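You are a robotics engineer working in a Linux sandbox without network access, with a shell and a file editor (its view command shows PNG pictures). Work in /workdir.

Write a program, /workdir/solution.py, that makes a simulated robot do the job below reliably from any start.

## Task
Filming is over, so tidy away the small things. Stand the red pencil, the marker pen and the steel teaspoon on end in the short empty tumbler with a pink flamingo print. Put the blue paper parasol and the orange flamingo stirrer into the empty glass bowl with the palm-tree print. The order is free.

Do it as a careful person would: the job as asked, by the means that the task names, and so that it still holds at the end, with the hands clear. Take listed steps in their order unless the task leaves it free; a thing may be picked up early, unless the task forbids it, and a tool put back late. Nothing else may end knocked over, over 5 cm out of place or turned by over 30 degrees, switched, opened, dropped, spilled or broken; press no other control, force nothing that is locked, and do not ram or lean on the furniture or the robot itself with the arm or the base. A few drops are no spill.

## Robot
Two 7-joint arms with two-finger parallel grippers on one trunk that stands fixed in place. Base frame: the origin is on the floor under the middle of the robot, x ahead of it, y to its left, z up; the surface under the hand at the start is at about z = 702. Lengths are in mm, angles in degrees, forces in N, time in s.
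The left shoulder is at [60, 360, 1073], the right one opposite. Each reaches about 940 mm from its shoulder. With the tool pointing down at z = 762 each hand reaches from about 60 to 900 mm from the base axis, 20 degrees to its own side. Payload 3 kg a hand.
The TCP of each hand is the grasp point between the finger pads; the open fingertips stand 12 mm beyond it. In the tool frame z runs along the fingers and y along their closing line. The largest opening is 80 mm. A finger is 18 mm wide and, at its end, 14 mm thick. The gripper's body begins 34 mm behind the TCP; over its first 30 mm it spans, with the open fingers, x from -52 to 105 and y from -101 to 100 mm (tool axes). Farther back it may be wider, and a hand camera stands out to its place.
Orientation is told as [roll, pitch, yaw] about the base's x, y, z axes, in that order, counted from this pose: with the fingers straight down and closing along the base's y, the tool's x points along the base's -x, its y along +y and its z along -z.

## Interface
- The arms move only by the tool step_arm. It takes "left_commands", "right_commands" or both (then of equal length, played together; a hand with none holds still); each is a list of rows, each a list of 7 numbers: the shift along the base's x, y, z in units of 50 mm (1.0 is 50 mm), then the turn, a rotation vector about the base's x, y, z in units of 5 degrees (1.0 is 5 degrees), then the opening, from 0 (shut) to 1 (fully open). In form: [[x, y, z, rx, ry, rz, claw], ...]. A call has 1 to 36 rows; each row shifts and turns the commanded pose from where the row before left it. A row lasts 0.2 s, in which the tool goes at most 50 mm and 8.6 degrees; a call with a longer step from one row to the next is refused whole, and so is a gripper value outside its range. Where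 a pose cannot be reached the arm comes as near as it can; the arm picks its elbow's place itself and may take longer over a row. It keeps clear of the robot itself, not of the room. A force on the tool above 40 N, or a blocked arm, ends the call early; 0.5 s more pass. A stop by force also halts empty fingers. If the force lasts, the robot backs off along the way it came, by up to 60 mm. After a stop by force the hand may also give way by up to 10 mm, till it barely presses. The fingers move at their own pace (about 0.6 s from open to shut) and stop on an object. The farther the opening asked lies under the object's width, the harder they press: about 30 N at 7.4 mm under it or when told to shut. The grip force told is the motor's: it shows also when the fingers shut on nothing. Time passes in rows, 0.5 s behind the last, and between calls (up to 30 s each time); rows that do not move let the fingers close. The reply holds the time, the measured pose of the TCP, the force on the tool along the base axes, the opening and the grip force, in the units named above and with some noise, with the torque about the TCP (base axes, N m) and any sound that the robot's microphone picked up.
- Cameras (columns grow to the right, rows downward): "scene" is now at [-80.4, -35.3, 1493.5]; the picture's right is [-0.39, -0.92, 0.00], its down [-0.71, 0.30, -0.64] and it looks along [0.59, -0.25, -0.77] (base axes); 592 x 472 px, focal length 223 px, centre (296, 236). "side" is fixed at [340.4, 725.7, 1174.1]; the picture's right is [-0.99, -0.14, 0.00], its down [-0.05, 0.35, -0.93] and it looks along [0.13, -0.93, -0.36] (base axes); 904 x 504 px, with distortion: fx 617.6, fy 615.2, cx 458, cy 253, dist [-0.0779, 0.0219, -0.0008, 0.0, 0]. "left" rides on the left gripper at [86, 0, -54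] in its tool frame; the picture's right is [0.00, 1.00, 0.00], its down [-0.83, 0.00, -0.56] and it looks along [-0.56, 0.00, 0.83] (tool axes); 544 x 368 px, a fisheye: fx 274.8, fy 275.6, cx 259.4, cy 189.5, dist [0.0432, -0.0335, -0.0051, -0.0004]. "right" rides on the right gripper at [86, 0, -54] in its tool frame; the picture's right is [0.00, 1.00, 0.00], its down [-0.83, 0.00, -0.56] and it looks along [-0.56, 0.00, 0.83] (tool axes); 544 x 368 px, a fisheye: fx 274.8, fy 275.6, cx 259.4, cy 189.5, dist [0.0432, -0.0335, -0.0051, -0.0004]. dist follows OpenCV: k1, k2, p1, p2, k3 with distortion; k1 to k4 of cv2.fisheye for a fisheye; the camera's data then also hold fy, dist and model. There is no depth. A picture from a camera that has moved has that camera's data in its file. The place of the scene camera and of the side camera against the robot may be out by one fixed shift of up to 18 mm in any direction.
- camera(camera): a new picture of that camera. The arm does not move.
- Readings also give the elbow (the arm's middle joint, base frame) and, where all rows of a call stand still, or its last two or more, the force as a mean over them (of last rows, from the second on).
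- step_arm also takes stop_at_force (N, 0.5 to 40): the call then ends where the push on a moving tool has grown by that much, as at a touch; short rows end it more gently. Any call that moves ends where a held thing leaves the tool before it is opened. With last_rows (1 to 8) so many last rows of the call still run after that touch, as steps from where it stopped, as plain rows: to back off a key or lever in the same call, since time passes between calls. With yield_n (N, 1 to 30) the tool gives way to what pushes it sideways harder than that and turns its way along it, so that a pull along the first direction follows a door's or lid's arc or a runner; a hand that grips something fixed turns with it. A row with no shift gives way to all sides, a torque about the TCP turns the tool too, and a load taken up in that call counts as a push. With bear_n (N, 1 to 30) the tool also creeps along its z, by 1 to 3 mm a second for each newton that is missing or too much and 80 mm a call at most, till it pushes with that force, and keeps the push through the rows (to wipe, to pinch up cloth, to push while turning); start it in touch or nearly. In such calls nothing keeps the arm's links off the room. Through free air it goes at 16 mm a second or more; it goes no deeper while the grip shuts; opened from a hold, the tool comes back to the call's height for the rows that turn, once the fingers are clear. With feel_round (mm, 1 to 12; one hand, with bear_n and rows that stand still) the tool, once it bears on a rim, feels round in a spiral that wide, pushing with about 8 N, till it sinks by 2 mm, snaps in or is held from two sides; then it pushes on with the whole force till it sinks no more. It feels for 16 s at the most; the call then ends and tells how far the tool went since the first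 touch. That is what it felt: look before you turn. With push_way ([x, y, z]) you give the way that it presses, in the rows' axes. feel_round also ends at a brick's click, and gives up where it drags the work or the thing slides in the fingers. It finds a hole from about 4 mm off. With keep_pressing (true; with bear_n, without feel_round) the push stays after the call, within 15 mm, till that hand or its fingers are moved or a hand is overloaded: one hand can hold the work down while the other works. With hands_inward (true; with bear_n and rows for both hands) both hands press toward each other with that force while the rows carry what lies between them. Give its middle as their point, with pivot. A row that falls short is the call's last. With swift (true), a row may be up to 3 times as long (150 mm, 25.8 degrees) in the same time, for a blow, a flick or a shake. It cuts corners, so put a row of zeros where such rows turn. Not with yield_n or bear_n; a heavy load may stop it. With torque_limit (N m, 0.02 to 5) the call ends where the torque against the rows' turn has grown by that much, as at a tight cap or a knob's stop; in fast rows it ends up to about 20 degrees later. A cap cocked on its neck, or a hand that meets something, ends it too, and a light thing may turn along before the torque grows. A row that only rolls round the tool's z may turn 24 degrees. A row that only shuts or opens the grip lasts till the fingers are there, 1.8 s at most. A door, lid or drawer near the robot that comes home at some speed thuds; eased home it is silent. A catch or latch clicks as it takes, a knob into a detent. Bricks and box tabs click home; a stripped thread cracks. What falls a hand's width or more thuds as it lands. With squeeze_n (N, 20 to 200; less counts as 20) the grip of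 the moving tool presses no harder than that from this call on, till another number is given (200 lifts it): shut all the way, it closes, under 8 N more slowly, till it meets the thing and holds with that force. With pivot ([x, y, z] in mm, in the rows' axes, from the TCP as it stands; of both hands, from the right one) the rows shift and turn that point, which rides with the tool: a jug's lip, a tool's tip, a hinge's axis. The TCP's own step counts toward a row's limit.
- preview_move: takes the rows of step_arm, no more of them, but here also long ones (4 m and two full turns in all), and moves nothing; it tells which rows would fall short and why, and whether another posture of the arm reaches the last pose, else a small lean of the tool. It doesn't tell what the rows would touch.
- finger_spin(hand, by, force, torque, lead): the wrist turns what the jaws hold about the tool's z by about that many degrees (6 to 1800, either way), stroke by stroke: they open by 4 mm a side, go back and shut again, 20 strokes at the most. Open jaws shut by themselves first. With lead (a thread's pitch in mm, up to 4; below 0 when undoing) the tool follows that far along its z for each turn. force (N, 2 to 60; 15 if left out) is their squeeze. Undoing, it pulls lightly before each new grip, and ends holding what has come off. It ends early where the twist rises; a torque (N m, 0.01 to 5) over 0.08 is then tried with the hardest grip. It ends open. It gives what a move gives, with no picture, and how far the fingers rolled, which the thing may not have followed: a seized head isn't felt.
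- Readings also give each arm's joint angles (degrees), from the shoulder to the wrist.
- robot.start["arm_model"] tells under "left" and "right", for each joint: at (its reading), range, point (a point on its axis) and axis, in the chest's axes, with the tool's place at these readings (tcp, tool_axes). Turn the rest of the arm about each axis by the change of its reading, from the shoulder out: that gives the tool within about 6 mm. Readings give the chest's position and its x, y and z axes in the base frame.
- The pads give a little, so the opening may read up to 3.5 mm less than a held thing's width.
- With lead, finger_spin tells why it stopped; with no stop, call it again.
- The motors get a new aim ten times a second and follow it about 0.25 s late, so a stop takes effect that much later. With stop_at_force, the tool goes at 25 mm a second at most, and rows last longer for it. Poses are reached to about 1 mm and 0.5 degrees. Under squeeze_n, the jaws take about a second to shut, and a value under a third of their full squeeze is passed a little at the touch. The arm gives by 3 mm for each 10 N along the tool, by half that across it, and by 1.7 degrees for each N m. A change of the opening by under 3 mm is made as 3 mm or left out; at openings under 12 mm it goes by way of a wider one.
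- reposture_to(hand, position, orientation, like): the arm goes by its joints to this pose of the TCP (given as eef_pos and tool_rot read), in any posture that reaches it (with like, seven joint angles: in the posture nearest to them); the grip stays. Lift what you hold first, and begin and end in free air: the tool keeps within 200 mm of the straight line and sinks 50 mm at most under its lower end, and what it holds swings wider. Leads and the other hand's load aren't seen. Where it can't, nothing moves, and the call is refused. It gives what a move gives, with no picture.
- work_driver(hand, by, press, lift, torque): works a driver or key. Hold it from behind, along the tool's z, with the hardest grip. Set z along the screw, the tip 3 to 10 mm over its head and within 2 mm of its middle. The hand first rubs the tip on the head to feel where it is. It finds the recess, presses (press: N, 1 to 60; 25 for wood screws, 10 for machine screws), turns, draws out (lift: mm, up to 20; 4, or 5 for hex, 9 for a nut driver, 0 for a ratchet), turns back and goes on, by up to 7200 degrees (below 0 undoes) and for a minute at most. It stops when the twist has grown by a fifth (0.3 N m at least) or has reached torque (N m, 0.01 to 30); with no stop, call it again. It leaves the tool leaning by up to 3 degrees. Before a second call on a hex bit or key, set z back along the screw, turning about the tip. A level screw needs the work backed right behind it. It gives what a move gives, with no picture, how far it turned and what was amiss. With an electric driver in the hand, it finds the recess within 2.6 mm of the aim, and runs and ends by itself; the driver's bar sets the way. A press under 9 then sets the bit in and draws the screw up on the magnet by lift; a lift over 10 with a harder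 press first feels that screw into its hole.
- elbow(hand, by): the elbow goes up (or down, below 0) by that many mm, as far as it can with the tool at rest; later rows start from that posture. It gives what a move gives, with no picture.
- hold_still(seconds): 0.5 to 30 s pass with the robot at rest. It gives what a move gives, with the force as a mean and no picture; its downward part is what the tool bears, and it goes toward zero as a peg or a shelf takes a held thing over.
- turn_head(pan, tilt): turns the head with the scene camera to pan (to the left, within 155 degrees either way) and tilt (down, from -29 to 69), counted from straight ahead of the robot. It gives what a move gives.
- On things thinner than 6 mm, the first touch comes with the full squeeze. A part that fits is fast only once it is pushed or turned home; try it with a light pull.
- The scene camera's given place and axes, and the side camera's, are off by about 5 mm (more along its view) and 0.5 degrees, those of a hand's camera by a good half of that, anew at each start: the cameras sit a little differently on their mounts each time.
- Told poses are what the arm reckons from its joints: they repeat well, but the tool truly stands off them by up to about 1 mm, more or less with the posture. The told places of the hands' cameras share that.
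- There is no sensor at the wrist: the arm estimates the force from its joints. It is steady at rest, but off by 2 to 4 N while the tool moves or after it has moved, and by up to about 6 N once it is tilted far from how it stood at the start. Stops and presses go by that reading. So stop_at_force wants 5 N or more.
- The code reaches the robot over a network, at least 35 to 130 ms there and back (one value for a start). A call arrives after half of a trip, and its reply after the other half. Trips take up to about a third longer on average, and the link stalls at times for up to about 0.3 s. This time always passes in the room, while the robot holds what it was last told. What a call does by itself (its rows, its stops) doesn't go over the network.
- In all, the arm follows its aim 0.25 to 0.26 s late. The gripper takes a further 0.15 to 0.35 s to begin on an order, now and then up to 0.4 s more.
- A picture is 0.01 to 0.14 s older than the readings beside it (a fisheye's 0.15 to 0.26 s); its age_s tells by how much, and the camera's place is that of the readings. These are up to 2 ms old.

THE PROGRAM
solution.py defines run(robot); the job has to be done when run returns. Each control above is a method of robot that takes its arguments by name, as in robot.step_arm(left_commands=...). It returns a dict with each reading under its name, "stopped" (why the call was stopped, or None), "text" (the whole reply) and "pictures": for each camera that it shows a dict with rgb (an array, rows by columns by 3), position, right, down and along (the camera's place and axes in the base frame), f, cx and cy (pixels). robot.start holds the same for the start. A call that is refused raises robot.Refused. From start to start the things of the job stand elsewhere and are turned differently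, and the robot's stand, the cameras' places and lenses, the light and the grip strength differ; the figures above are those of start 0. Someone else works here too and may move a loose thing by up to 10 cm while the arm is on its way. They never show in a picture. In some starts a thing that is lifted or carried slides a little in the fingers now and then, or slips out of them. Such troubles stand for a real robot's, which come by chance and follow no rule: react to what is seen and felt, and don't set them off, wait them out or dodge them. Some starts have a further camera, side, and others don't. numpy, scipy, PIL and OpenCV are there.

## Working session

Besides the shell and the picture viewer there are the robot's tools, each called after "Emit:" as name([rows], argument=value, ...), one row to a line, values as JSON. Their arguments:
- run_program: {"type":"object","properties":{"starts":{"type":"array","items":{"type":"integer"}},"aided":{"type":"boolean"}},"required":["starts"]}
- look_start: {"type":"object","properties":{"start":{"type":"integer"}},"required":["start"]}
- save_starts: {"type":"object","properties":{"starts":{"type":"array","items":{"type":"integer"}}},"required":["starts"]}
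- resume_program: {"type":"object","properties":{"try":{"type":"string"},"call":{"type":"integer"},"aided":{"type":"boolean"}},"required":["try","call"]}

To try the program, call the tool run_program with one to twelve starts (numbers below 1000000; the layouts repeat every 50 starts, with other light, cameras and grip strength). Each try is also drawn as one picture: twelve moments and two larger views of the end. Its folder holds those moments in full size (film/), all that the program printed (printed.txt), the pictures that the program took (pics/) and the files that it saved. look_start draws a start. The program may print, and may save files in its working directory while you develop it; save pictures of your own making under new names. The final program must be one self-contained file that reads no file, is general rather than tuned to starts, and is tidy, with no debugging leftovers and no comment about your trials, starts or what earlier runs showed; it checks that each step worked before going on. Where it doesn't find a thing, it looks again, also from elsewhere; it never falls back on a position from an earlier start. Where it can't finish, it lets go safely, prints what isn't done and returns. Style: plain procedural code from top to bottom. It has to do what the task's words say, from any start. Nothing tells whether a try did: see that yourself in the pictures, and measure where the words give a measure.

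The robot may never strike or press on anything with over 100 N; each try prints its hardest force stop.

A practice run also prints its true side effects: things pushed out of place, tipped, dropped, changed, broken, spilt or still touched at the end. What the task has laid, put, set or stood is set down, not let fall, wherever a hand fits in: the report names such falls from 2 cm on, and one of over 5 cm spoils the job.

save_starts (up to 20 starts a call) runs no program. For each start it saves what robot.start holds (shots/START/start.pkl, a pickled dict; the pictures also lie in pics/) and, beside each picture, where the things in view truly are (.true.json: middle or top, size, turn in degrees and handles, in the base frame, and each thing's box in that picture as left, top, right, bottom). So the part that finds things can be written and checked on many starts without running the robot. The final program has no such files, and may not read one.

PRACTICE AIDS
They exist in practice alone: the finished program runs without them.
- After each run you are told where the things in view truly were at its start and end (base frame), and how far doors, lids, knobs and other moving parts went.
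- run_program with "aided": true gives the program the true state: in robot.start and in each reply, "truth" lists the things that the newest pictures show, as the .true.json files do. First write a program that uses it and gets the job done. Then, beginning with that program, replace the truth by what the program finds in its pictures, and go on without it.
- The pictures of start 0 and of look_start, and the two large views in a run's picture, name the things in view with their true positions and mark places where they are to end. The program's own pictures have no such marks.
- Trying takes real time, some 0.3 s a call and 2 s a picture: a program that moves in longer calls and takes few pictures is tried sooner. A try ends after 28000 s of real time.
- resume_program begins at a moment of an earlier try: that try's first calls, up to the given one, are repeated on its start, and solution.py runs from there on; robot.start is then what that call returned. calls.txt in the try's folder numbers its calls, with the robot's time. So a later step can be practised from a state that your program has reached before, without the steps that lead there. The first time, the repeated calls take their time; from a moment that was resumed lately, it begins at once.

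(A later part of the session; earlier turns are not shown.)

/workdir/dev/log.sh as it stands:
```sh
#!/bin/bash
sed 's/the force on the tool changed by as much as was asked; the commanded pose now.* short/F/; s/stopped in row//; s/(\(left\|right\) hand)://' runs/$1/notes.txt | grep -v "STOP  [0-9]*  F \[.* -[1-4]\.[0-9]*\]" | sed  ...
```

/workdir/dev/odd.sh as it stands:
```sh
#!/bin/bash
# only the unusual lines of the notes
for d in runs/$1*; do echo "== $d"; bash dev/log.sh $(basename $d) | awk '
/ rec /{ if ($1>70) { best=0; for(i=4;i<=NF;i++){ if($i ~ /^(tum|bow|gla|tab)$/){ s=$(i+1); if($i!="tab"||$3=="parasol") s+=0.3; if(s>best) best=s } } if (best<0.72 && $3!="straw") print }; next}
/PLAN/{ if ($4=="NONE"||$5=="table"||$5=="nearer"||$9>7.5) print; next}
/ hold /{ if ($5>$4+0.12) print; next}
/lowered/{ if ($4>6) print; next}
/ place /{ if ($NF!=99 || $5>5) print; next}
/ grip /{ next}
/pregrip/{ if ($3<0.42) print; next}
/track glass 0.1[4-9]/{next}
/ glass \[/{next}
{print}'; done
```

Emit:
run_program(starts=[554,614,209,150,453,1002,1105,1207,1317,1421,1523,1629], aided=true)

```text
start 554: the program ran to its end; ended at 727 s after 246 calls; force stops 0; side effects: none; picture: runs/024_start554/film.png
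truly, at the start (base frame, mm): pencil middle [357.0, 171.0, 706.0], turned -171.0 degrees; flamingo tumbler middle [606.0, -111.0, 745.0], turned 13.0 degrees; marker pen middle [457.0, -12.0, 711.0], turned 36.0 degrees; teaspoon middle [889.0, 168.0, 709.0], turned 51.0 degrees; paper cocktail parasol middle [871.0, 19.0, 830.0], turned -85.0 degrees; medium palm-print bowl middle [625.0, -275.0, 742.0], turned -85.0 degrees; flamingo stirrer middle [888.0, 29.0, 808.0], turned -89.0 degrees; big palm-print bowl middle [850.0, -206.0, 758.0], turned -90.0 degrees; potted climbing plant middle [740.0, -470.0, 815.0], turned -90.0 degrees; palm-print tumbler middle [470.0, -350.0, 745.0], turned -90.0 degrees; spotted paper straw middle [892.0, 15.0, 825.0], turned -88.0 degrees
truly, at the end (base frame, mm): pencil middle [590.0, -134.0, 785.0], turned 88.0 degrees; flamingo tumbler middle [606.0, -111.0, 745.0], turned 13.0 degrees; marker pen middle [630.0, -104.0, 778.0], turned 75.0 degrees; teaspoon middle [599.0, -125.0, 767.0], turned 72.0 degrees; paper cocktail parasol middle [618.0, -278.0, 726.0], turned -134.0 degrees; medium palm-print bowl middle [625.0, -275.0, 742.0], turned -85.0 degrees; flamingo stirrer middle [613.0, -243.0, 760.0], turned 152.0 degrees; flour scoop middle [380.0, -570.0, 723.0], turned -90.0 degrees; small nursery pot middle [545.0, -520.0, 744.0], turned -90.0 degrees; wooden spoon middle [250.0, -570.0, 710.0], turned -90.0 degrees; small flamingo bowl middle [330.0, -340.0, 738.0], turned -90.0 degrees; palm-print tumbler middle [470.0, -350.0, 745.0], turned -90.0 degrees; potted tradescantia middle [316.0, -862.0, 863.0], turned -90.0 degrees; kitchen scale tare button middle [499.0, -780.0, 721.0], slid to -0.0 (shut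 0.0, open 2.0)
truly, parts that move: kitchen scale tare button slides from 0 (shut) to 2 (open) mm: -0 at the start, -0 to -0 on the way, -0 at the end; left table drawer slides from 0 (shut) to 300 (open) mm: 0 at the start, 0 to 0 on the way, 0 at the end; pull-out reading board slides from 0 (shut) to 150 (open) mm: 150 at the start, 150 to 150 on the way, 150 at the end
All put away.

start 614: the program ran to its end; ended at 607 s after 196 calls; force stops 0; side effects: none; picture: runs/024_start614/film.png
truly, at the start (base frame, mm): pencil middle [277.0, 122.0, 706.0], turned -115.0 degrees; flamingo tumbler middle [551.0, 167.0, 745.0], turned 65.0 degrees; marker pen middle [262.0, -73.0, 711.0], turned -58.0 degrees; teaspoon middle [820.0, 69.0, 709.0], turned -165.0 degrees; paper cocktail parasol middle [871.0, -31.0, 830.0], turned -85.0 degrees; medium palm-print bowl middle [591.0, -132.0, 742.0], turned -136.0 degrees; flamingo stirrer middle [888.0, -21.0, 808.0], turned -89.0 degrees; palm-print tumbler middle [470.0, -400.0, 745.0], turned -90.0 degrees; potted climbing plant middle [740.0, -520.0, 815.0], turned -90.0 degrees; big palm-print bowl middle [850.0, -256.0, 758.0], turned -90.0 degrees; small nursery pot middle [545.0, -570.0, 744.0], turned -90.0 degrees; small flamingo bowl middle [330.0, -390.0, 738.0], turned -90.0 degrees; small palm-print bowl middle [310.0, -230.0, 738.0], turned -90.0 degrees; spotted paper straw middle [892.0, -35.0, 825.0], turned -88.0 degrees
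truly, at the end (base frame, mm): pencil middle [570.0, 187.0, 786.0], turned -98.0 degrees; flamingo tumbler middle [551.0, 167.0, 745.0], turned 65.0 degrees; marker pen middle [552.0, 180.0, 772.0], turned -93.0 degrees; teaspoon middle [532.0, 159.0, 771.0], turned 61.0 degrees; paper cocktail parasol middle [589.0, -127.0, 725.0], turned 87.0 degrees; medium palm-print bowl middle [591.0, -132.0, 742.0], turned -136.0 degrees; flamingo stirrer middle [592.0, -97.0, 758.0], turned 96.0 degrees; flour scoop middle [380.0, -620.0, 723.0], turned -90.0 degrees; small nursery pot middle [545.0, -570.0, 744.0], turned -90.0 degrees; small flamingo bowl middle [330.0, -390.0, 738.0], turned -90.0 degrees; palm-print tumbler middle [470.0, -400.0, 745.0], turned -90.0 degrees; wooden spoon middle [250.0, -620.0, 710.0], turned -90.0 degrees; potted climbing plant middle [740.0, -520.0, 815.0], turned -90.0 degrees
truly, parts that move: left table drawer slides from 0 (shut) to 300 (open) mm: 0 at the start, 0 to 0 on the way, 0 at the end; pull-out reading board slides from 0 (shut) to 150 (open) mm: 150 at the start, 150 to 150 on the way, 150 at the end
All put away.

start 209: the program ran to its end; ended at 612 s after 198 calls; force stops 1, the hardest at 40 N; side effects: none; picture: runs/024_start209/film.png
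truly, at the start (base frame, mm): pencil middle [539.0, 141.0, 706.0], turned -77.0 degrees; flamingo tumbler middle [752.0, 247.0, 745.0], turned -173.0 degrees; marker pen middle [555.0, -14.0, 711.0], turned -178.0 degrees; teaspoon middle [905.0, 294.0, 709.0], turned 145.0 degrees; paper cocktail parasol middle [871.0, 69.0, 830.0], turned -85.0 degrees; medium palm-print bowl middle [625.0, -225.0, 742.0], turned -85.0 degrees; flamingo stirrer middle [888.0, 79.0, 808.0], turned -89.0 degrees; palm-print tumbler middle [470.0, -300.0, 745.0], turned -90.0 degrees; potted climbing plant middle [740.0, -420.0, 815.0], turned -90.0 degrees; big palm-print bowl middle [850.0, -156.0, 758.0], turned -90.0 degrees; small nursery pot middle [545.0, -470.0, 744.0], turned -90.0 degrees; small flamingo bowl middle [330.0, -290.0, 738.0], turned -90.0 degrees; small palm-print bowl middle [310.0, -130.0, 738.0], turned -90.0 degrees
truly, at the end (base frame, mm): pencil middle [747.0, 273.0, 783.0], turned -101.0 degrees; flamingo tumbler middle [753.0, 247.0, 745.0], turned -174.0 degrees; marker pen middle [764.0, 228.0, 777.0], turned 71.0 degrees; teaspoon middle [752.0, 232.0, 768.0], turned 83.0 degrees; paper cocktail parasol middle [620.0, -235.0, 725.0], turned 24.0 degrees; medium palm-print bowl middle [625.0, -225.0, 742.0], turned -85.0 degrees; flamingo stirrer middle [617.0, -190.0, 759.0], turned 108.0 degrees; flour scoop middle [380.0, -520.0, 723.0], turned -90.0 degrees; small nursery pot middle [545.0, -470.0, 744.0], turned -90.0 degrees; wooden spoon middle [250.0, -520.0, 710.0], turned -90.0 degrees; potted tradescantia middle [316.0, -812.0, 863.0], turned -90.0 degrees; kitchen scale tare button middle [499.0, -730.0, 721.0], slid to -0.0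 (shut 0.0, open 2.0); kitchen scale middle [585.0, -675.0, 711.0], turned -90.0 degrees; palm-print tumbler middle [470.0, -300.0, 745.0], turned -90.0 degrees; small flamingo bowl middle [330.0, -290.0, 738.0], turned -90.0 degrees
truly, parts that move: kitchen scale tare button slides from 0 (shut) to 2 (open) mm: -0 at the start, -0 to -0 on the way, -0 at the end; left table drawer slides from 0 (shut) to 300 (open) mm: 0 at the start, 0 to 0 on the way, 0 at the end; pull-out reading board slides from 0 (shut) to 150 (open) mm: 150 at the start, 150 to 150 on the way, 150 at the end
All put away.

start 150: the program ran to its end; ended at 605 s after 191 calls; force stops 0; side effects: none; picture: runs/024_start150/film.png
truly, at the start (base frame, mm): pencil middle [304.0, 18.0, 706.0], turned 102.0 degrees; flamingo tumbler middle [654.0, -164.0, 745.0], turned -151.0 degrees; marker pen middle [412.0, -21.0, 711.0], turned 39.0 degrees; teaspoon middle [780.0, -6.0, 709.0], turned 76.0 degrees; paper cocktail parasol middle [871.0, -31.0, 830.0], turned -85.0 degrees; medium palm-print bowl middle [625.0, -325.0, 742.0], turned -85.0 degrees; flamingo stirrer middle [888.0, -21.0, 808.0], turned -89.0 degrees; palm-print tumbler middle [470.0, -400.0, 745.0], turned -90.0 degrees; potted climbing plant middle [740.0, -520.0, 815.0], turned -90.0 degrees; small nursery pot middle [545.0, -570.0, 744.0], turned -90.0 degrees; small flamingo bowl middle [330.0, -390.0, 738.0], turned -90.0 degrees; big palm-print bowl middle [850.0, -256.0, 758.0], turned -90.0 degrees; small palm-print bowl middle [310.0, -230.0, 738.0], turned -90.0 degrees
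truly, at the end (base frame, mm): pencil middle [631.0, -167.0, 783.0], turned 41.0 degrees; flamingo tumbler middle [656.0, -160.0, 745.0], turned -147.0 degrees; marker pen middle [666.0, -176.0, 774.0], turned 78.0 degrees; teaspoon middle [648.0, -177.0, 769.0], turned 94.0 degrees; paper cocktail parasol middle [626.0, -324.0, 725.0], turned 10.0 degrees; medium palm-print bowl middle [625.0, -325.0, 742.0], turned -85.0 degrees; flamingo stirrer middle [591.0, -317.0, 759.0], turned 167.0 degrees; flour scoop middle [380.0, -620.0, 723.0], turned -90.0 degrees; small nursery pot middle [545.0, -570.0, 744.0], turned -90.0 degrees; small flamingo bowl middle [330.0, -390.0, 738.0], turned -90.0 degrees; palm-print tumbler middle [470.0, -400.0, 745.0], turned -90.0 degrees; wooden spoon middle [250.0, -620.0, 710.0], turned -90.0 degrees; potted climbing plant middle [740.0, -520.0, 815.0], turned -90.0 degrees
truly, parts that move: left table drawer slides from 0 (shut) to 300 (open) mm: 0 at the start, 0 to 0 on the way, 0 at the end; pull-out reading board slides from 0 (shut) to 150 (open) mm: 150 at the start, 150 to 150 on the way, 150 at the end; kitchen scale tare button slides from 0 (shut) to 2 (open) mm: -0 at the start, -0 to -0 on the way, -0 at the end
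All put away.

start 453: the program ran to its end; ended at 688 s after 226 calls; force stops 1, the hardest at 40 N; side effects: none; picture: runs/024_start453/film.png
truly, at the start (base frame, mm): pencil middle [515.0, 187.0, 706.0], turned -170.0 degrees; flamingo tumbler middle [698.0, 145.0, 745.0], turned 3.0 degrees; marker pen middle [271.0, -17.0, 711.0], turned -102.0 degrees; teaspoon middle [914.0, 151.0, 709.0], turned 53.0 degrees; paper cocktail parasol middle [871.0, 19.0, 830.0], turned -85.0 degrees; medium palm-print bowl middle [525.0, -174.0, 742.0], turned -166.0 degrees; flamingo stirrer middle [888.0, 29.0, 808.0], turned -89.0 degrees; big palm-print bowl middle [850.0, -206.0, 758.0], turned -90.0 degrees; palm-print tumbler middle [470.0, -350.0, 745.0], turned -90.0 degrees; potted climbing plant middle [740.0, -470.0, 815.0], turned -90.0 degrees; spotted paper straw middle [892.0, 15.0, 825.0], turned -88.0 degrees; tall flamingo glass middle [879.0, 20.0, 782.0], turned -90.0 degrees; small nursery pot middle [545.0, -520.0, 744.0], turned -90.0 degrees; small palm-print bowl middle [310.0, -180.0, 738.0], turned -90.0 degrees; small flamingo bowl middle [330.0, -340.0, 738.0], turned -90.0 degrees; flamingo tumbler middle [929.0, -360.0, 745.0], turned -90.0 degrees
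truly, at the end (base frame, mm): pencil middle [688.0, 121.0, 782.0], turned 46.0 degrees; flamingo tumbler middle [698.0, 145.0, 745.0], turned 3.0 degrees; marker pen middle [688.0, 163.0, 774.0], turned -107.0 degrees; teaspoon middle [687.0, 133.0, 769.0], turned 57.0 degrees; paper cocktail parasol middle [526.0, -170.0, 725.0], turned -51.0 degrees; medium palm-print bowl middle [525.0, -174.0, 742.0], turned -166.0 degrees; flamingo stirrer middle [495.0, -155.0, 758.0], turned 155.0 degrees; flour scoop middle [380.0, -570.0, 723.0], turned -90.0 degrees; small nursery pot middle [545.0, -520.0, 744.0], turned -90.0 degrees; wooden spoon middle [250.0, -570.0, 710.0], turned -90.0 degrees; small flamingo bowl middle [330.0, -340.0, 738.0], turned -90.0 degrees; palm-print tumbler middle [470.0, -350.0, 745.0], turned -90.0 degrees; potted tradescantia middle [316.0, -862.0, 863.0], turned -90.0 degrees; kitchen scale tare button middle [499.0, -780.0, 721.0], slid to -0.0 (shut 0.0, open 2.0)
truly, parts that move: kitchen scale tare button slides from 0 (shut) to 2 (open) mm: -0 at the start, -0 to -0 on the way, -0 at the end; left table drawer slides from 0 (shut) to 300 (open) mm: 0 at the start, 0 to 0 on the way, 0 at the end; pull-out reading board slides from 0 (shut) to 150 (open) mm: 150 at the start, 150 to 150 on the way, 150 at the end
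All put away.

start 1002: the program ran to its end; ended at 570 s after 187 calls; force stops 0; side effects: none; picture: runs/024_start1002/film.png
truly, at the start (base frame, mm): pencil middle [464.0, 45.0, 706.0], turned -179.0 degrees; flamingo tumbler middle [701.0, 13.0, 745.0], turned -108.0 degrees; marker pen middle [464.0, 142.0, 711.0], turned 26.0 degrees; teaspoon middle [666.0, 243.0, 709.0], turned -14.0 degrees; paper cocktail parasol middle [871.0, 19.0, 830.0], turned -85.0 degrees; medium palm-print bowl middle [609.0, -184.0, 742.0], turned -6.0 degrees; flamingo stirrer middle [888.0, 29.0, 808.0], turned -89.0 degrees; palm-print tumbler middle [470.0, -350.0, 745.0], turned -90.0 degrees; potted climbing plant middle [740.0, -470.0, 815.0], turned -90.0 degrees; big palm-print bowl middle [850.0, -206.0, 758.0], turned -90.0 degrees; small nursery pot middle [545.0, -520.0, 744.0], turned -90.0 degrees; small flamingo bowl middle [330.0, -340.0, 738.0], turned -90.0 degrees; small palm-print bowl middle [310.0, -180.0, 738.0], turned -90.0 degrees
truly, at the end (base frame, mm): pencil middle [679.0, 0.0, 783.0], turned 52.0 degrees; flamingo tumbler middle [701.0, 13.0, 745.0], turned -108.0 degrees; marker pen middle [707.0, -4.0, 775.0], turned -115.0 degrees; teaspoon middle [706.0, 28.0, 767.0], turned -118.0 degrees; paper cocktail parasol middle [605.0, -180.0, 725.0], turned -19.0 degrees; medium palm-print bowl middle [609.0, -184.0, 742.0], turned -6.0 degrees; flamingo stirrer middle [573.0, -178.0, 759.0], turned 165.0 degrees; flour scoop middle [380.0, -570.0, 723.0], turned -90.0 degrees; small nursery pot middle [545.0, -520.0, 744.0], turned -90.0 degrees; wooden spoon middle [250.0, -570.0, 710.0], turned -90.0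 degrees; small flamingo bowl middle [330.0, -340.0, 738.0], turned -90.0 degrees; palm-print tumbler middle [470.0, -350.0, 745.0], turned -90.0 degrees; potted tradescantia middle [316.0, -862.0, 863.0], turned -90.0 degrees; kitchen scale tare button middle [499.0, -780.0, 721.0], slid to -0.0 (shut 0.0, open 2.0)
truly, parts that move: kitchen scale tare button slides from 0 (shut) to 2 (open) mm: -0 at the start, -0 to -0 on the way, -0 at the end; left table drawer slides from 0 (shut) to 300 (open) mm: 0 at the start, 0 to 0 on the way, 0 at the end; pull-out reading board slides from 0 (shut) to 150 (open) mm: 150 at the start, 150 to 150 on the way, 150 at the end
All put away.

start 1105: the program ran to its end; ended at 557 s after 185 calls; force stops 0; side effects: none; picture: runs/024_start1105/film.png
truly, at the start (base frame, mm): pencil middle [386.0, 216.0, 706.0], turned 91.0 degrees; flamingo tumbler middle [526.0, 148.0, 745.0], turned -138.0 degrees; marker pen middle [300.0, 14.0, 711.0], turned 56.0 degrees; teaspoon middle [705.0, 174.0, 709.0], turned -129.0 degrees; paper cocktail parasol middle [871.0, 19.0, 830.0], turned -85.0 degrees; medium palm-print bowl middle [534.0, -187.0, 742.0], turned -10.0 degrees; flamingo stirrer middle [888.0, 29.0, 808.0], turned -89.0 degrees; big palm-print bowl middle [850.0, -206.0, 758.0], turned -90.0 degrees; spotted paper straw middle [892.0, 15.0, 825.0], turned -88.0 degrees; tall flamingo glass middle [879.0, 20.0, 782.0], turned -90.0 degrees; potted climbing plant middle [740.0, -470.0, 815.0], turned -90.0 degrees; palm-print tumbler middle [470.0, -350.0, 745.0], turned -90.0 degrees; flamingo tumbler middle [929.0, -360.0, 745.0], turned -90.0 degrees
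truly, at the end (base frame, mm): pencil middle [499.0, 145.0, 785.0], turned -147.0 degrees; flamingo tumbler middle [526.0, 148.0, 745.0], turned -138.0 degrees; marker pen middle [526.0, 132.0, 779.0], turned -135.0 degrees; teaspoon middle [511.0, 141.0, 768.0], turned 14.0 degrees; paper cocktail parasol middle [532.0, -181.0, 725.0], turned -47.0 degrees; medium palm-print bowl middle [534.0, -187.0, 742.0], turned -10.0 degrees; flamingo stirrer middle [499.0, -180.0, 759.0], turned 163.0 degrees; flour scoop middle [380.0, -570.0, 723.0], turned -90.0 degrees; small nursery pot middle [545.0, -520.0, 744.0], turned -90.0 degrees; wooden spoon middle [250.0, -570.0, 710.0], turned -90.0 degrees; small flamingo bowl middle [330.0, -340.0, 738.0], turned -90.0 degrees; palm-print tumbler middle [470.0, -350.0, 745.0], turned -90.0 degrees; potted tradescantia middle [316.0, -862.0, 863.0], turned -90.0 degrees; kitchen scale tare button middle [499.0, -780.0, 721.0], slid to -0.0 (shut 0.0, open 2.0)
truly, parts that move: kitchen scale tare button slides from 0 (shut) to 2 (open) mm: -0 at the start, -0 to -0 on the way, -0 at the end; left table drawer slides from 0 (shut) to 300 (open) mm: 0 at the start, 0 to 0 on the way, 0 at the end; pull-out reading board slides from 0 (shut) to 150 (open) mm: 150 at the start, 150 to 150 on the way, 150 at the end
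All put away.

start 1207: the program ran to its end; ended at 599 s after 194 calls; force stops 0; side effects: none; picture: runs/024_start1207/film.png
truly, at the start (base frame, mm): pencil middle [400.0, 243.0, 706.0], turned -103.0 degrees; flamingo tumbler middle [669.0, 9.0, 745.0], turned 176.0 degrees; marker pen middle [473.0, -76.0, 711.0], turned 114.0 degrees; teaspoon middle [539.0, 260.0, 709.0], turned -11.0 degrees; paper cocktail parasol middle [871.0, 120.0, 830.0], turned -85.0 degrees; medium palm-print bowl middle [625.0, -175.0, 742.0], turned -85.0 degrees; flamingo stirrer middle [888.0, 129.0, 808.0], turned -89.0 degrees; potted climbing plant middle [740.0, -370.0, 815.0], turned -90.0 degrees; palm-print tumbler middle [470.0, -250.0, 745.0], turned -90.0 degrees; big palm-print bowl middle [850.0, -105.0, 758.0], turned -90.0 degrees; small nursery pot middle [545.0, -420.0, 744.0], turned -90.0 degrees; spotted paper straw middle [892.0, 115.0, 825.0], turned -88.0 degrees
truly, at the end (base frame, mm): pencil middle [675.0, -18.0, 784.0], turned -104.0 degrees; flamingo tumbler middle [669.0, 9.0, 745.0], turned 176.0 degrees; marker pen middle [657.0, 14.0, 773.0], turned 141.0 degrees; teaspoon middle [670.0, 30.0, 771.0], turned -133.0 degrees; paper cocktail parasol middle [622.0, -180.0, 725.0], turned -138.0 degrees; medium palm-print bowl middle [625.0, -175.0, 742.0], turned -85.0 degrees; flamingo stirrer middle [635.0, -142.0, 759.0], turned 79.0 degrees; potted tradescantia middle [316.0, -762.0, 863.0], turned -90.0 degrees; flour scoop middle [380.0, -470.0, 723.0], turned -90.0 degrees; kitchen scale tare button middle [499.0, -680.0, 721.0], slid to -0.0 (shut 0.0, open 2.0); wooden spoon middle [250.0, -470.0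, 710.0], turned -90.0 degrees; small nursery pot middle [545.0, -420.0, 744.0], turned -90.0 degrees; kitchen scale middle [585.0, -625.0, 711.0], turned -90.0 degrees
truly, parts that move: kitchen scale tare button slides from 0 (shut) to 2 (open) mm: -0 at the start, -0 to -0 on the way, -0 at the end; left table drawer slides from 0 (shut) to 300 (open) mm: 0 at the start, 0 to 0 on the way, 0 at the end; pull-out reading board slides from 0 (shut) to 150 (open) mm: 150 at the start, 150 to 150 on the way, 150 at the end
All put away.

start 1317: the program ran to its end; ended at 585 s after 185 calls; force stops 1, the hardest at 40 N; side effects: none; picture: runs/024_start1317/film.png
truly, at the start (base frame, mm): pencil middle [527.0, 152.0, 706.0], turned -40.0 degrees; flamingo tumbler middle [612.0, -36.0, 745.0], turned -79.0 degrees; marker pen middle [383.0, 57.0, 711.0], turned 133.0 degrees; teaspoon middle [824.0, 85.0, 709.0], turned -41.0 degrees; paper cocktail parasol middle [871.0, -31.0, 830.0], turned -85.0 degrees; medium palm-print bowl middle [604.0, -226.0, 742.0], turned 159.0 degrees; flamingo stirrer middle [888.0, -21.0, 808.0], turned -89.0 degrees; palm-print tumbler middle [470.0, -400.0, 745.0], turned -90.0 degrees; potted climbing plant middle [740.0, -520.0, 815.0], turned -90.0 degrees; big palm-print bowl middle [850.0, -256.0, 758.0], turned -90.0 degrees
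truly, at the end (base frame, mm): pencil middle [614.0, -10.0, 784.0], turned -68.0 degrees; flamingo tumbler middle [612.0, -36.0, 745.0], turned -79.0 degrees; marker pen middle [594.0, -39.0, 775.0], turned 55.0 degrees; teaspoon middle [607.0, -21.0, 768.0], turned -83.0 degrees; paper cocktail parasol middle [602.0, -225.0, 725.0], turned -22.0 degrees; medium palm-print bowl middle [604.0, -226.0, 742.0], turned 159.0 degrees; flamingo stirrer middle [571.0, -214.0, 760.0], turned 171.0 degrees; flour scoop middle [380.0, -620.0, 723.0], turned -90.0 degrees; small nursery pot middle [545.0, -570.0, 744.0], turned -90.0 degrees; small flamingo bowl middle [330.0, -390.0, 738.0], turned -90.0 degrees; palm-print tumbler middle [470.0, -400.0, 745.0], turned -90.0 degrees; wooden spoon middle [250.0, -620.0, 710.0], turned -90.0 degrees; potted climbing plant middle [740.0, -520.0, 815.0], turned -90.0 degrees
truly, parts that move: left table drawer slides from 0 (shut) to 300 (open) mm: 0 at the start, 0 to 0 on the way, 0 at the end; pull-out reading board slides from 0 (shut) to 150 (open) mm: 150 at the start, 150 to 150 on the way, 150 at the end
All put away.

start 1421: the program ran to its end; ended at 675 s after 203 calls; force stops 0; side effects: none; picture: runs/024_start1421/film.png
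truly, at the start (base frame, mm): pencil middle [647.0, 122.0, 706.0], turned -24.0 degrees; flamingo tumbler middle [597.0, -85.0, 745.0], turned 170.0 degrees; marker pen middle [270.0, -62.0, 711.0], turned 174.0 degrees; teaspoon middle [677.0, 242.0, 709.0], turned 30.0 degrees; paper cocktail parasol middle [871.0, 19.0, 830.0], turned -85.0 degrees; medium palm-print bowl middle [625.0, -275.0, 742.0], turned -85.0 degrees; flamingo stirrer middle [888.0, 29.0, 808.0], turned -89.0 degrees; palm-print tumbler middle [470.0, -350.0, 745.0], turned -90.0 degrees; spotted paper straw middle [892.0, 15.0, 825.0], turned -88.0 degrees; small palm-print bowl middle [310.0, -180.0, 738.0], turned -90.0 degrees; tall flamingo glass middle [879.0, 20.0, 782.0], turned -90.0 degrees
truly, at the end (base frame, mm): pencil middle [584.0, -64.0, 782.0], turned -75.0 degrees; flamingo tumbler middle [597.0, -85.0, 745.0], turned 170.0 degrees; marker pen middle [599.0, -70.0, 773.0], turned -73.0 degrees; teaspoon middle [576.0, -85.0, 771.0], turned 41.0 degrees; paper cocktail parasol middle [625.0, -278.0, 725.0], turned -138.0 degrees; medium palm-print bowl middle [625.0, -275.0, 742.0], turned -85.0 degrees; flamingo stirrer middle [637.0, -241.0, 758.0], turned 46.0 degrees; flour scoop middle [380.0, -570.0, 723.0], turned -90.0 degrees; small nursery pot middle [545.0, -520.0, 744.0], turned -90.0 degrees; wooden spoon middle [250.0, -570.0, 710.0], turned -90.0 degrees; small flamingo bowl middle [330.0, -340.0, 738.0], turned -90.0 degrees; palm-print tumbler middle [470.0, -350.0, 745.0], turned -90.0 degrees; potted tradescantia middle [316.0, -862.0, 863.0], turned -90.0 degrees; kitchen scale tare button middle [499.0, -780.0, 721.0], slid to -0.0 (shut 0.0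, open 2.0)
truly, parts that move: kitchen scale tare button slides from 0 (shut) to 2 (open) mm: -0 at the start, -0 to -0 on the way, -0 at the end; left table drawer slides from 0 (shut) to 300 (open) mm: 0 at the start, 0 to 0 on the way, 0 at the end; pull-out reading board slides from 0 (shut) to 150 (open) mm: 150 at the start, 150 to 150 on the way, 150 at the end
All put away.

start 1523: the program ran to its end; ended at 675 s after 216 calls; force stops 1, the hardest at 40 N; side effects: none; picture: runs/024_start1523/film.png
truly, at the start (base frame, mm): pencil middle [430.0, -24.0, 706.0], turned -88.0 degrees; flamingo tumbler middle [653.0, -41.0, 745.0], turned -124.0 degrees; marker pen middle [367.0, 12.0, 711.0], turned 117.0 degrees; teaspoon middle [736.0, 70.0, 709.0], turned -29.0 degrees; paper cocktail parasol middle [871.0, 20.0, 830.0], turned -85.0 degrees; medium palm-print bowl middle [625.0, -275.0, 742.0], turned -85.0 degrees; flamingo stirrer middle [888.0, 29.0, 808.0], turned -89.0 degrees; palm-print tumbler middle [470.0, -350.0, 745.0], turned -90.0 degrees; potted climbing plant middle [740.0, -470.0, 815.0], turned -90.0 degrees; spotted paper straw middle [892.0, 15.0, 825.0], turned -88.0 degrees; small flamingo bowl middle [330.0, -340.0, 738.0], turned -90.0 degrees; small nursery pot middle [545.0, -520.0, 744.0], turned -90.0 degrees; tall flamingo glass middle [879.0, 21.0, 782.0], turned -90.0 degrees; small palm-print bowl middle [310.0, -180.0, 738.0], turned -90.0 degrees
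truly, at the end (base frame, mm): pencil middle [630.0, -48.0, 781.0], turned 24.0 degrees; flamingo tumbler middle [653.0, -41.0, 745.0], turned -124.0 degrees; marker pen middle [667.0, -28.0, 774.0], turned 86.0 degrees; teaspoon middle [649.0, -23.0, 770.0], turned -111.0 degrees; paper cocktail parasol middle [642.0, -290.0, 751.0], turned -87.0 degrees; medium palm-print bowl middle [625.0, -275.0, 742.0], turned -85.0 degrees; flamingo stirrer middle [592.0, -254.0, 765.0], turned 147.0 degrees; flour scoop middle [380.0, -570.0, 723.0], turned -90.0 degrees; small nursery pot middle [545.0, -520.0, 744.0], turned -90.0 degrees; wooden spoon middle [250.0, -570.0, 710.0], turned -90.0 degrees; small flamingo bowl middle [330.0, -340.0, 738.0], turned -90.0 degrees; palm-print tumbler middle [470.0, -350.0, 745.0], turned -90.0 degrees; potted tradescantia middle [316.0, -862.0, 863.0], turned -90.0 degrees; kitchen scale tare button middle [499.0, -780.0, 721.0], slid to -0.0 (shut 0.0, open 2.0)
truly, parts that move: kitchen scale tare button slides from 0 (shut) to 2 (open) mm: -0 at the start, -0 to -0 on the way, -0 at the end; left table drawer slides from 0 (shut) to 300 (open) mm: 0 at the start, 0 to 0 on the way, 0 at the end; pull-out reading board slides from 0 (shut) to 150 (open) mm: 150 at the start, 150 to 150 on the way, 150 at the end
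All put away.

start 1629: the program ran to its end; ended at 655 s after 217 calls; force stops 1, the hardest at 40 N; side effects: none; picture: runs/024_start1629/film.png
truly, at the start (base frame, mm): pencil middle [402.0, 165.0, 706.0], turned 160.0 degrees; flamingo tumbler middle [747.0, 187.0, 745.0], turned -166.0 degrees; marker pen middle [350.0, 43.0, 711.0], turned -112.0 degrees; teaspoon middle [877.0, 259.0, 709.0], turned 95.0 degrees; paper cocktail parasol middle [871.0, 69.0, 830.0], turned -85.0 degrees; medium palm-print bowl middle [521.0, -146.0, 742.0], turned 101.0 degrees; flamingo stirrer middle [888.0, 79.0, 808.0], turned -89.0 degrees; palm-print tumbler middle [470.0, -300.0, 745.0], turned -90.0 degrees; small palm-print bowl middle [310.0, -130.0, 738.0], turned -90.0 degrees; small flamingo bowl middle [330.0, -290.0, 738.0], turned -90.0 degrees; potted climbing plant middle [740.0, -420.0, 815.0], turned -90.0 degrees; big palm-print bowl middle [850.0, -156.0, 758.0], turned -90.0 degrees
truly, at the end (base frame, mm): pencil middle [734.0, 162.0, 785.0], turned 95.0 degrees; flamingo tumbler middle [747.0, 187.0, 745.0], turned -166.0 degrees; marker pen middle [764.0, 197.0, 776.0], turned -103.0 degrees; teaspoon middle [742.0, 172.0, 768.0], turned 79.0 degrees; paper cocktail parasol middle [521.0, -147.0, 725.0], turned -53.0 degrees; medium palm-print bowl middle [521.0, -146.0, 742.0], turned 101.0 degrees; flamingo stirrer middle [491.0, -127.0, 758.0], turned 154.0 degrees; flour scoop middle [380.0, -520.0, 723.0], turned -90.0 degrees; small nursery pot middle [545.0, -470.0, 744.0], turned -90.0 degrees; wooden spoon middle [250.0, -520.0, 710.0], turned -90.0 degrees; potted tradescantia middle [316.0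, -812.0, 863.0], turned -90.0 degrees; kitchen scale tare button middle [499.0, -730.0, 721.0], slid to -0.0 (shut 0.0, open 2.0); kitchen scale middle [585.0, -675.0, 711.0], turned -90.0 degrees; palm-print tumbler middle [470.0, -300.0, 745.0], turned -90.0 degrees; small flamingo bowl middle [330.0, -290.0, 738.0], turned -90.0 degrees
truly, parts that move: kitchen scale tare button slides from 0 (shut) to 2 (open) mm: -0 at the start, -0 to -0 on the way, -0 at the end; left table drawer slides from 0 (shut) to 300 (open) mm: 0 at the start, 0 to 0 on the way, 0 at the end; pull-out reading board slides from 0 (shut) to 150 (open) mm: 150 at the start, 150 to 150 on the way, 150 at the end
All put away.
```

```bash
cd /workdir && bash dev/odd.sh 024 2>&1 | head -120
```

```text
== runs/024_start1002
 158 look left cost 13.9
 301 track tumbler 0.28 [-3.1 -4.7] 2
 318 track tumbler 0.09 [116.5 122.1] 0
 350 look right cost 13.1
 403 track tumbler 0.1 [-41.3 -31. ] 1
 485 track tumbler 0.19 [-3.2  0.9] 0
 485 track bowl 0.07 [-30.8  77. ] 1
== runs/024_start1105
 296 track tumbler 0.13 [110.8   9.2] 0
 387 track tumbler 0.16 [2.9 0.8] 1
 472 track tumbler 0.18 [-1.9 -2.8] 0
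 507 look right cost 11.0
== runs/024_start1207
 306 track tumbler 0.08 [-79.5 -20.9] 1
 414 track bowl 0.18 [-1.3 -0.8] 1
 414 PLAN marker left tumbler cost 3.05 total 7.58 z 105 tilt 12 flip 1 gap 47
 433 pregrip 0.06 [1.5 1.  0. ]
 448 track bowl 0.16 [-1.1  0.5] 0
 511 track bowl 0.19 [2.9 0.6] 1
== runs/024_start1317
 156 look left cost 14.9
 321 track tumbler 0.12 [-2.7 -4.8] 1
 436 left STOP  1  the force on the tool passed its limit at 40 N (the readings are from after the  short [ 0.1 -1.2 -0.1]
 575 track bowl 0.18 [-0.7  0.7] 2
== runs/024_start1421
 280 hold stirrer 0.15 0.38 by 21.0 gap 3.8
 408 track bowl 0.15 [2.9 3. ] 1
 420 PLAN marker left tumbler cost 6.25 total 7.93 z 118 tilt 35 flip 1 gap 65
 480 left STOP  21  F [-0.1 -0.  -8.8]
 480 lowered, short 8.8
 505 track bowl 0.16 [-1.1 -1.8] 1
 527 track tumbler 0.07 [-67.3  76.9] 1
 532 rec pencil tab 0.65 [648. 121. 706.] [-0.91  0.41  0.  ]
 559 pregrip 0.05 [ 1.3 10.   0. ]
 580 track tumbler 0.07 [-67.4  69. ] 1
 661 track bowl 0.15 [-0.7  0.3] 1
 661 rec pencil tum 0.33 tab 0.22 [581. -64. 781.] [-0.15  0.55  0.82]
== runs/024_start150
 159 look left cost 14.1
 198 track bowl 0.37 [-2.9 -4.8] 3
 298 track bowl 0.28 [-4.3  2.9] 3
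 330 track tumbler 0.06 [114.8  69. ] 1
 372 look left cost 17.4
 379 hold teaspoon 0.27 0.42 by 58.0 gap 1.6
 411 track bowl 0.19 [ 4.7 -1. ] 1
 432 track tumbler 0.14 [0.4 0.7] 0
 508 track bowl 0.19 [0.7 1. ] 2
== runs/024_start1523
 146 left STOP  13  the held thing left the tool; the commanded pose is now the measured one short [-79.1 -77.2 -52. ]
 146 LOST parasol [ 681. -175.  971.]
 169 track bowl 0.19 [ 0.9 -1. ] 1
 169 PLAN parasol right bowl cost 6.68 total 9.73 z 22 tilt -25 flip -1 gap 22
 191 PLAN parasol right bowl cost 6.76 total 9.62 z 22 tilt -25 flip -1 gap 22
 213 look left cost 11.8
 353 track tumbler 0.16 [0.8 0.7] 1
 353 rec parasol bow 0.41 [ 642. -288.  752.] [ 0.45 -0.22 -0.87]
 381 track tumbler 0.16 [2.6 4.9] 1
 411 look right cost 12.6
 452 track bowl 0.16 [-1.1  3.1] 1
 552 track bowl 0.14 [-1.1  0.9] 2
 563 track tumbler 0.15 [ 7.  -3.2] 1
 588 right STOP  1  the force on the tool passed its limit at 40 N (the readings are from after the short [-0.4  0.5 -0.3]
 605 track tumbler 0.3 [-8.2  2.9] 1
 605 track tumbler 0.3 [-8.2  2.9] 1
 605 look left cost 11.2
 619 track tumbler 0.35 [-8.7  3. ] 1
 619 track tumbler 0.33 [-8.5  3. ] 2
== runs/024_start1629
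 297 track tumbler 0.19 [-1.3 -2.9] 1
 297 PLAN teaspoon left table cost 2.19 total 9.19 z 60 tilt -12 flip 1 gap 25
 326 left STOP  9  F [ 0.6  0.3 -0.7]
 340 track tumbler 0.05 [-111.3  -92.9] 0
 344 track bowl 0.14 [2.3 8.7] 1
 371 NO GRIP [-0.2  0.7  0.4]
 385 track bowl 0.14 [-1.   2.9] 1
 596 left STOP  1  the force on the tool passed its limit at 40 N (the readings are from after the  short [ 0.5 -0.8  0. ]
== runs/024_start209
 183 track bowl 0.39 [-5.1  1.2] 3
 321 track tumbler 0.2 [-1.1  1. ] 0
 321 PLAN teaspoon left table cost 2.95 total 9.95 z 22 tilt -12 flip 1 gap 59
 351 left STOP  8  the force on the tool passed its limit at 40 N (the readings are from after the  short [-0.4  0.3 -1.2]
 446 track bowl 0.18 [1.1 2.7] 2
 492 left STOP  21  F [ 0.   0.1 -5. ]
 517 track tumbler 0.38 [-2.9 -4.4] 3
 558 look right cost 12.7
 566 track tumbler 0.29 [-1.   7.1] 1
 601 track tumbler 0.46 [ 3.1 -4.9] 3
== runs/024_start453
 302 PLAN teaspoon left nearer cost 13.2 tilt 30
 313 FOREARM [  -0.7   80.1   34.2   50.7  -42.    28.9 -176.8]
 313 pregrip 0.02 [2.7 1.4 0. ]
 323 track tumbler 0.18 [-2.8 -0.8] 0
 323 PLAN teaspoon left table cost 4.47 total 11.5 z 60 tilt 0 flip 1 gap 25
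 352 left STOP  9  F [ 0.   0.3 -0.3]
 366 track tumbler 0.03 [ -94.8 -120.5] 0
 369 track bowl 0.04 [122.4  48.9] 1
 400 left STOP  4  the held thing left the tool; the commanded pose is now the measured one short [-4.8 -3.4 36.6]
 400 LOST teaspoon [470.  20. 779.]
 413 track bowl 0.11 [5.1 1. ] 1
 438 left STOP  1  the force on the tool passed its limit at 40 N (the readings are from after the  short [-1.4 -0.1 -0.1]
 567 right STOP  21  F [-0.5  0.  -8.5]
 567 lowered, short 8.5
== runs/024_start554
 219 track glass 0.32 [-5.  -1.2] 3
 333 NO GRIP [-0.3  0.7  0.9]
 344 PLAN teaspoon left tumbler cost 7.38 total 9.56 z 90 tilt 25 flip 1 gap 27
 361 NO GRIP [-0.5 -1.2  1. ]
 370 PLAN teaspoon left table cost 8.64 total 15.6 z 60 tilt 25 flip 1 gap 33
 384 NO GRIP [-2.3 -0.5  1. ]
 394 PLAN teaspoon left table cost 12.5 total 19.5 z 60 tilt 25 flip 1 gap 33
 407 NO GRIP [-0.9 -0.6  1.2]
 417 PLAN teaspoon left table cost 19.4 total 26.4 z 75 tilt 35 flip 1 gap 49
 454 track tumbler 0.05 [ 75.5 111. ] 1
 595 FOREARM [-36.9  83.1  85.8  84.9 -33.1  92.1 -89.7]
 632 track bowl 0.19 [-1.  -4.7] 1
== runs/024_start614
 116 track bowl 0.26 [7.  2.7] 1
 172 track bowl 0.3 [-6.9 -2.9] 1
 302 track tumbler 0.18 [0.6 0.4] 0
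```

```bash
cd /workdir && bash dev/odd.sh 024 2>&1 | tail -12; cat dev/log.sh; bash dev/log.sh 024_start554 | sed -n '1,200p' | awk '$1>=295 && $1<=480' | cut -c1-200
```

```text
 302 track tumbler 0.18 [0.6 0.4] 0
 323 track tumbler 0.04 [122.   43.9] 0
 327 PLAN teaspoon left tumbler cost 2.47 total 8.44 z 90 tilt -12 flip 1 gap 35
 338 left STOP  10  F [-0.  -0.9 -2. ]
 340 left OFF [1.4 0.2 3.7] 0.2 [  6.1  80.3  25.4  49.2 -27.8  37.7  23.5]
 341 left OFF [-1.6  0.6 -3.9] 0.2 [  5.2  77.4  25.3  53.2 -28.   37.1  24.3]
 342 place teaspoon cost 6.0 tilt 79 az -135 change 99
 362 right OFF [ 26.1 -23.8  34.6] 6.7 [ 66.2  31.3   4.2  97.4 -61.6  76.8 -98.9]
 364 right OFF [ 20.3 -19.   57.1] 5.5 [  66.4   29.9    5.    96.4  -61.    78.8 -101.8]
 366 right OFF [ 14.6 -12.5  67.9] 3.7 [  66.6   29.3    5.7   95.8  -61.2   79.5 -104.1]
 404 track bowl 0.15 [2.8 3.4] 0
 513 track tumbler 0.14 [0.7 0.6] 0
#!/bin/bash
sed 's/the force on the tool changed by as much as was asked; the commanded pose now.* short/F/; s/stopped in row//; s/(\(left\|right\) hand)://' runs/$1/notes.txt | grep -v "STOP  [0-9]*  F \[.* -[1-4]\.[0-9]*\]" | sed -n "${2:-1},${3:-999}p" | cut -c1-140
 295 rec stirrer tum 0.08 bow 0.71 tab 0.29 [ 612. -243.  760.] [-0.48  0.75  0.47]
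 295 rec parasol bow 0.57 [ 620. -279.  726.] [-0.77  0.55  0.32]
 316 rec teaspoon tab 0.85 [889. 167. 709.] [-0.64 -0.77  0.  ]
 316 PLAN teaspoon left tumbler cost 3.57 total 6.66 z 90 tilt 12 flip -1 gap 35
 331 grip teaspoon 0.0 for 7.0 [-0.3  0.7  1.2]
 333 NO GRIP [-0.3  0.7  0.9]
 344 rec teaspoon tab 0.91 [893. 165. 709.] [-0.7  -0.71  0.  ]
 344 PLAN teaspoon left tumbler cost 7.38 total 9.56 z 90 tilt 25 flip 1 gap 27
 359 grip teaspoon 0.0 for 7.0 [-0.6 -0.6  1.1]
 361 NO GRIP [-0.5 -1.2  1. ]
 370 rec teaspoon tab 0.87 [904. 157. 709.] [-0.65 -0.76  0.  ]
 370 PLAN teaspoon left table cost 8.64 total 15.6 z 60 tilt 25 flip 1 gap 33
 382 grip teaspoon 0.0 for 5.0 [-2.2 -0.6  2.5]
 384 NO GRIP [-2.3 -0.5  1. ]
 394 rec teaspoon tab 0.90 [903. 160. 709.] [-0.64 -0.76  0.  ]
 394 PLAN teaspoon left table cost 12.5 total 19.5 z 60 tilt 25 flip 1 gap 33
 405 grip teaspoon 0.0 for 5.0 [-0.8 -0.2  1.6]
 407 NO GRIP [-0.9 -0.6  1.2]
 417 rec teaspoon tab 0.88 [908. 156. 709.] [-0.71 -0.7   0.  ]
 417 PLAN teaspoon left table cost 19.4 total 26.4 z 75 tilt 35 flip 1 gap 49
 429 grip teaspoon 2.5 for 6.0 [-1.1  0.3  0.6]
 454 track tumbler 0.05 [ 75.5 111. ] 1
 458 rec teaspoon tab 0.95 [656.  84. 709.] [-0.12 -0.99  0.  ]
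 458 PLAN teaspoon left tumbler cost 1.89 total 4.35 z 100 tilt 12 flip 1 gap 28
 477 grip teaspoon 6.8 for 7.5 [0.5 0.8 0.6]
 480 place teaspoon cost 2.5 tilt 56 az -120 change 99
```

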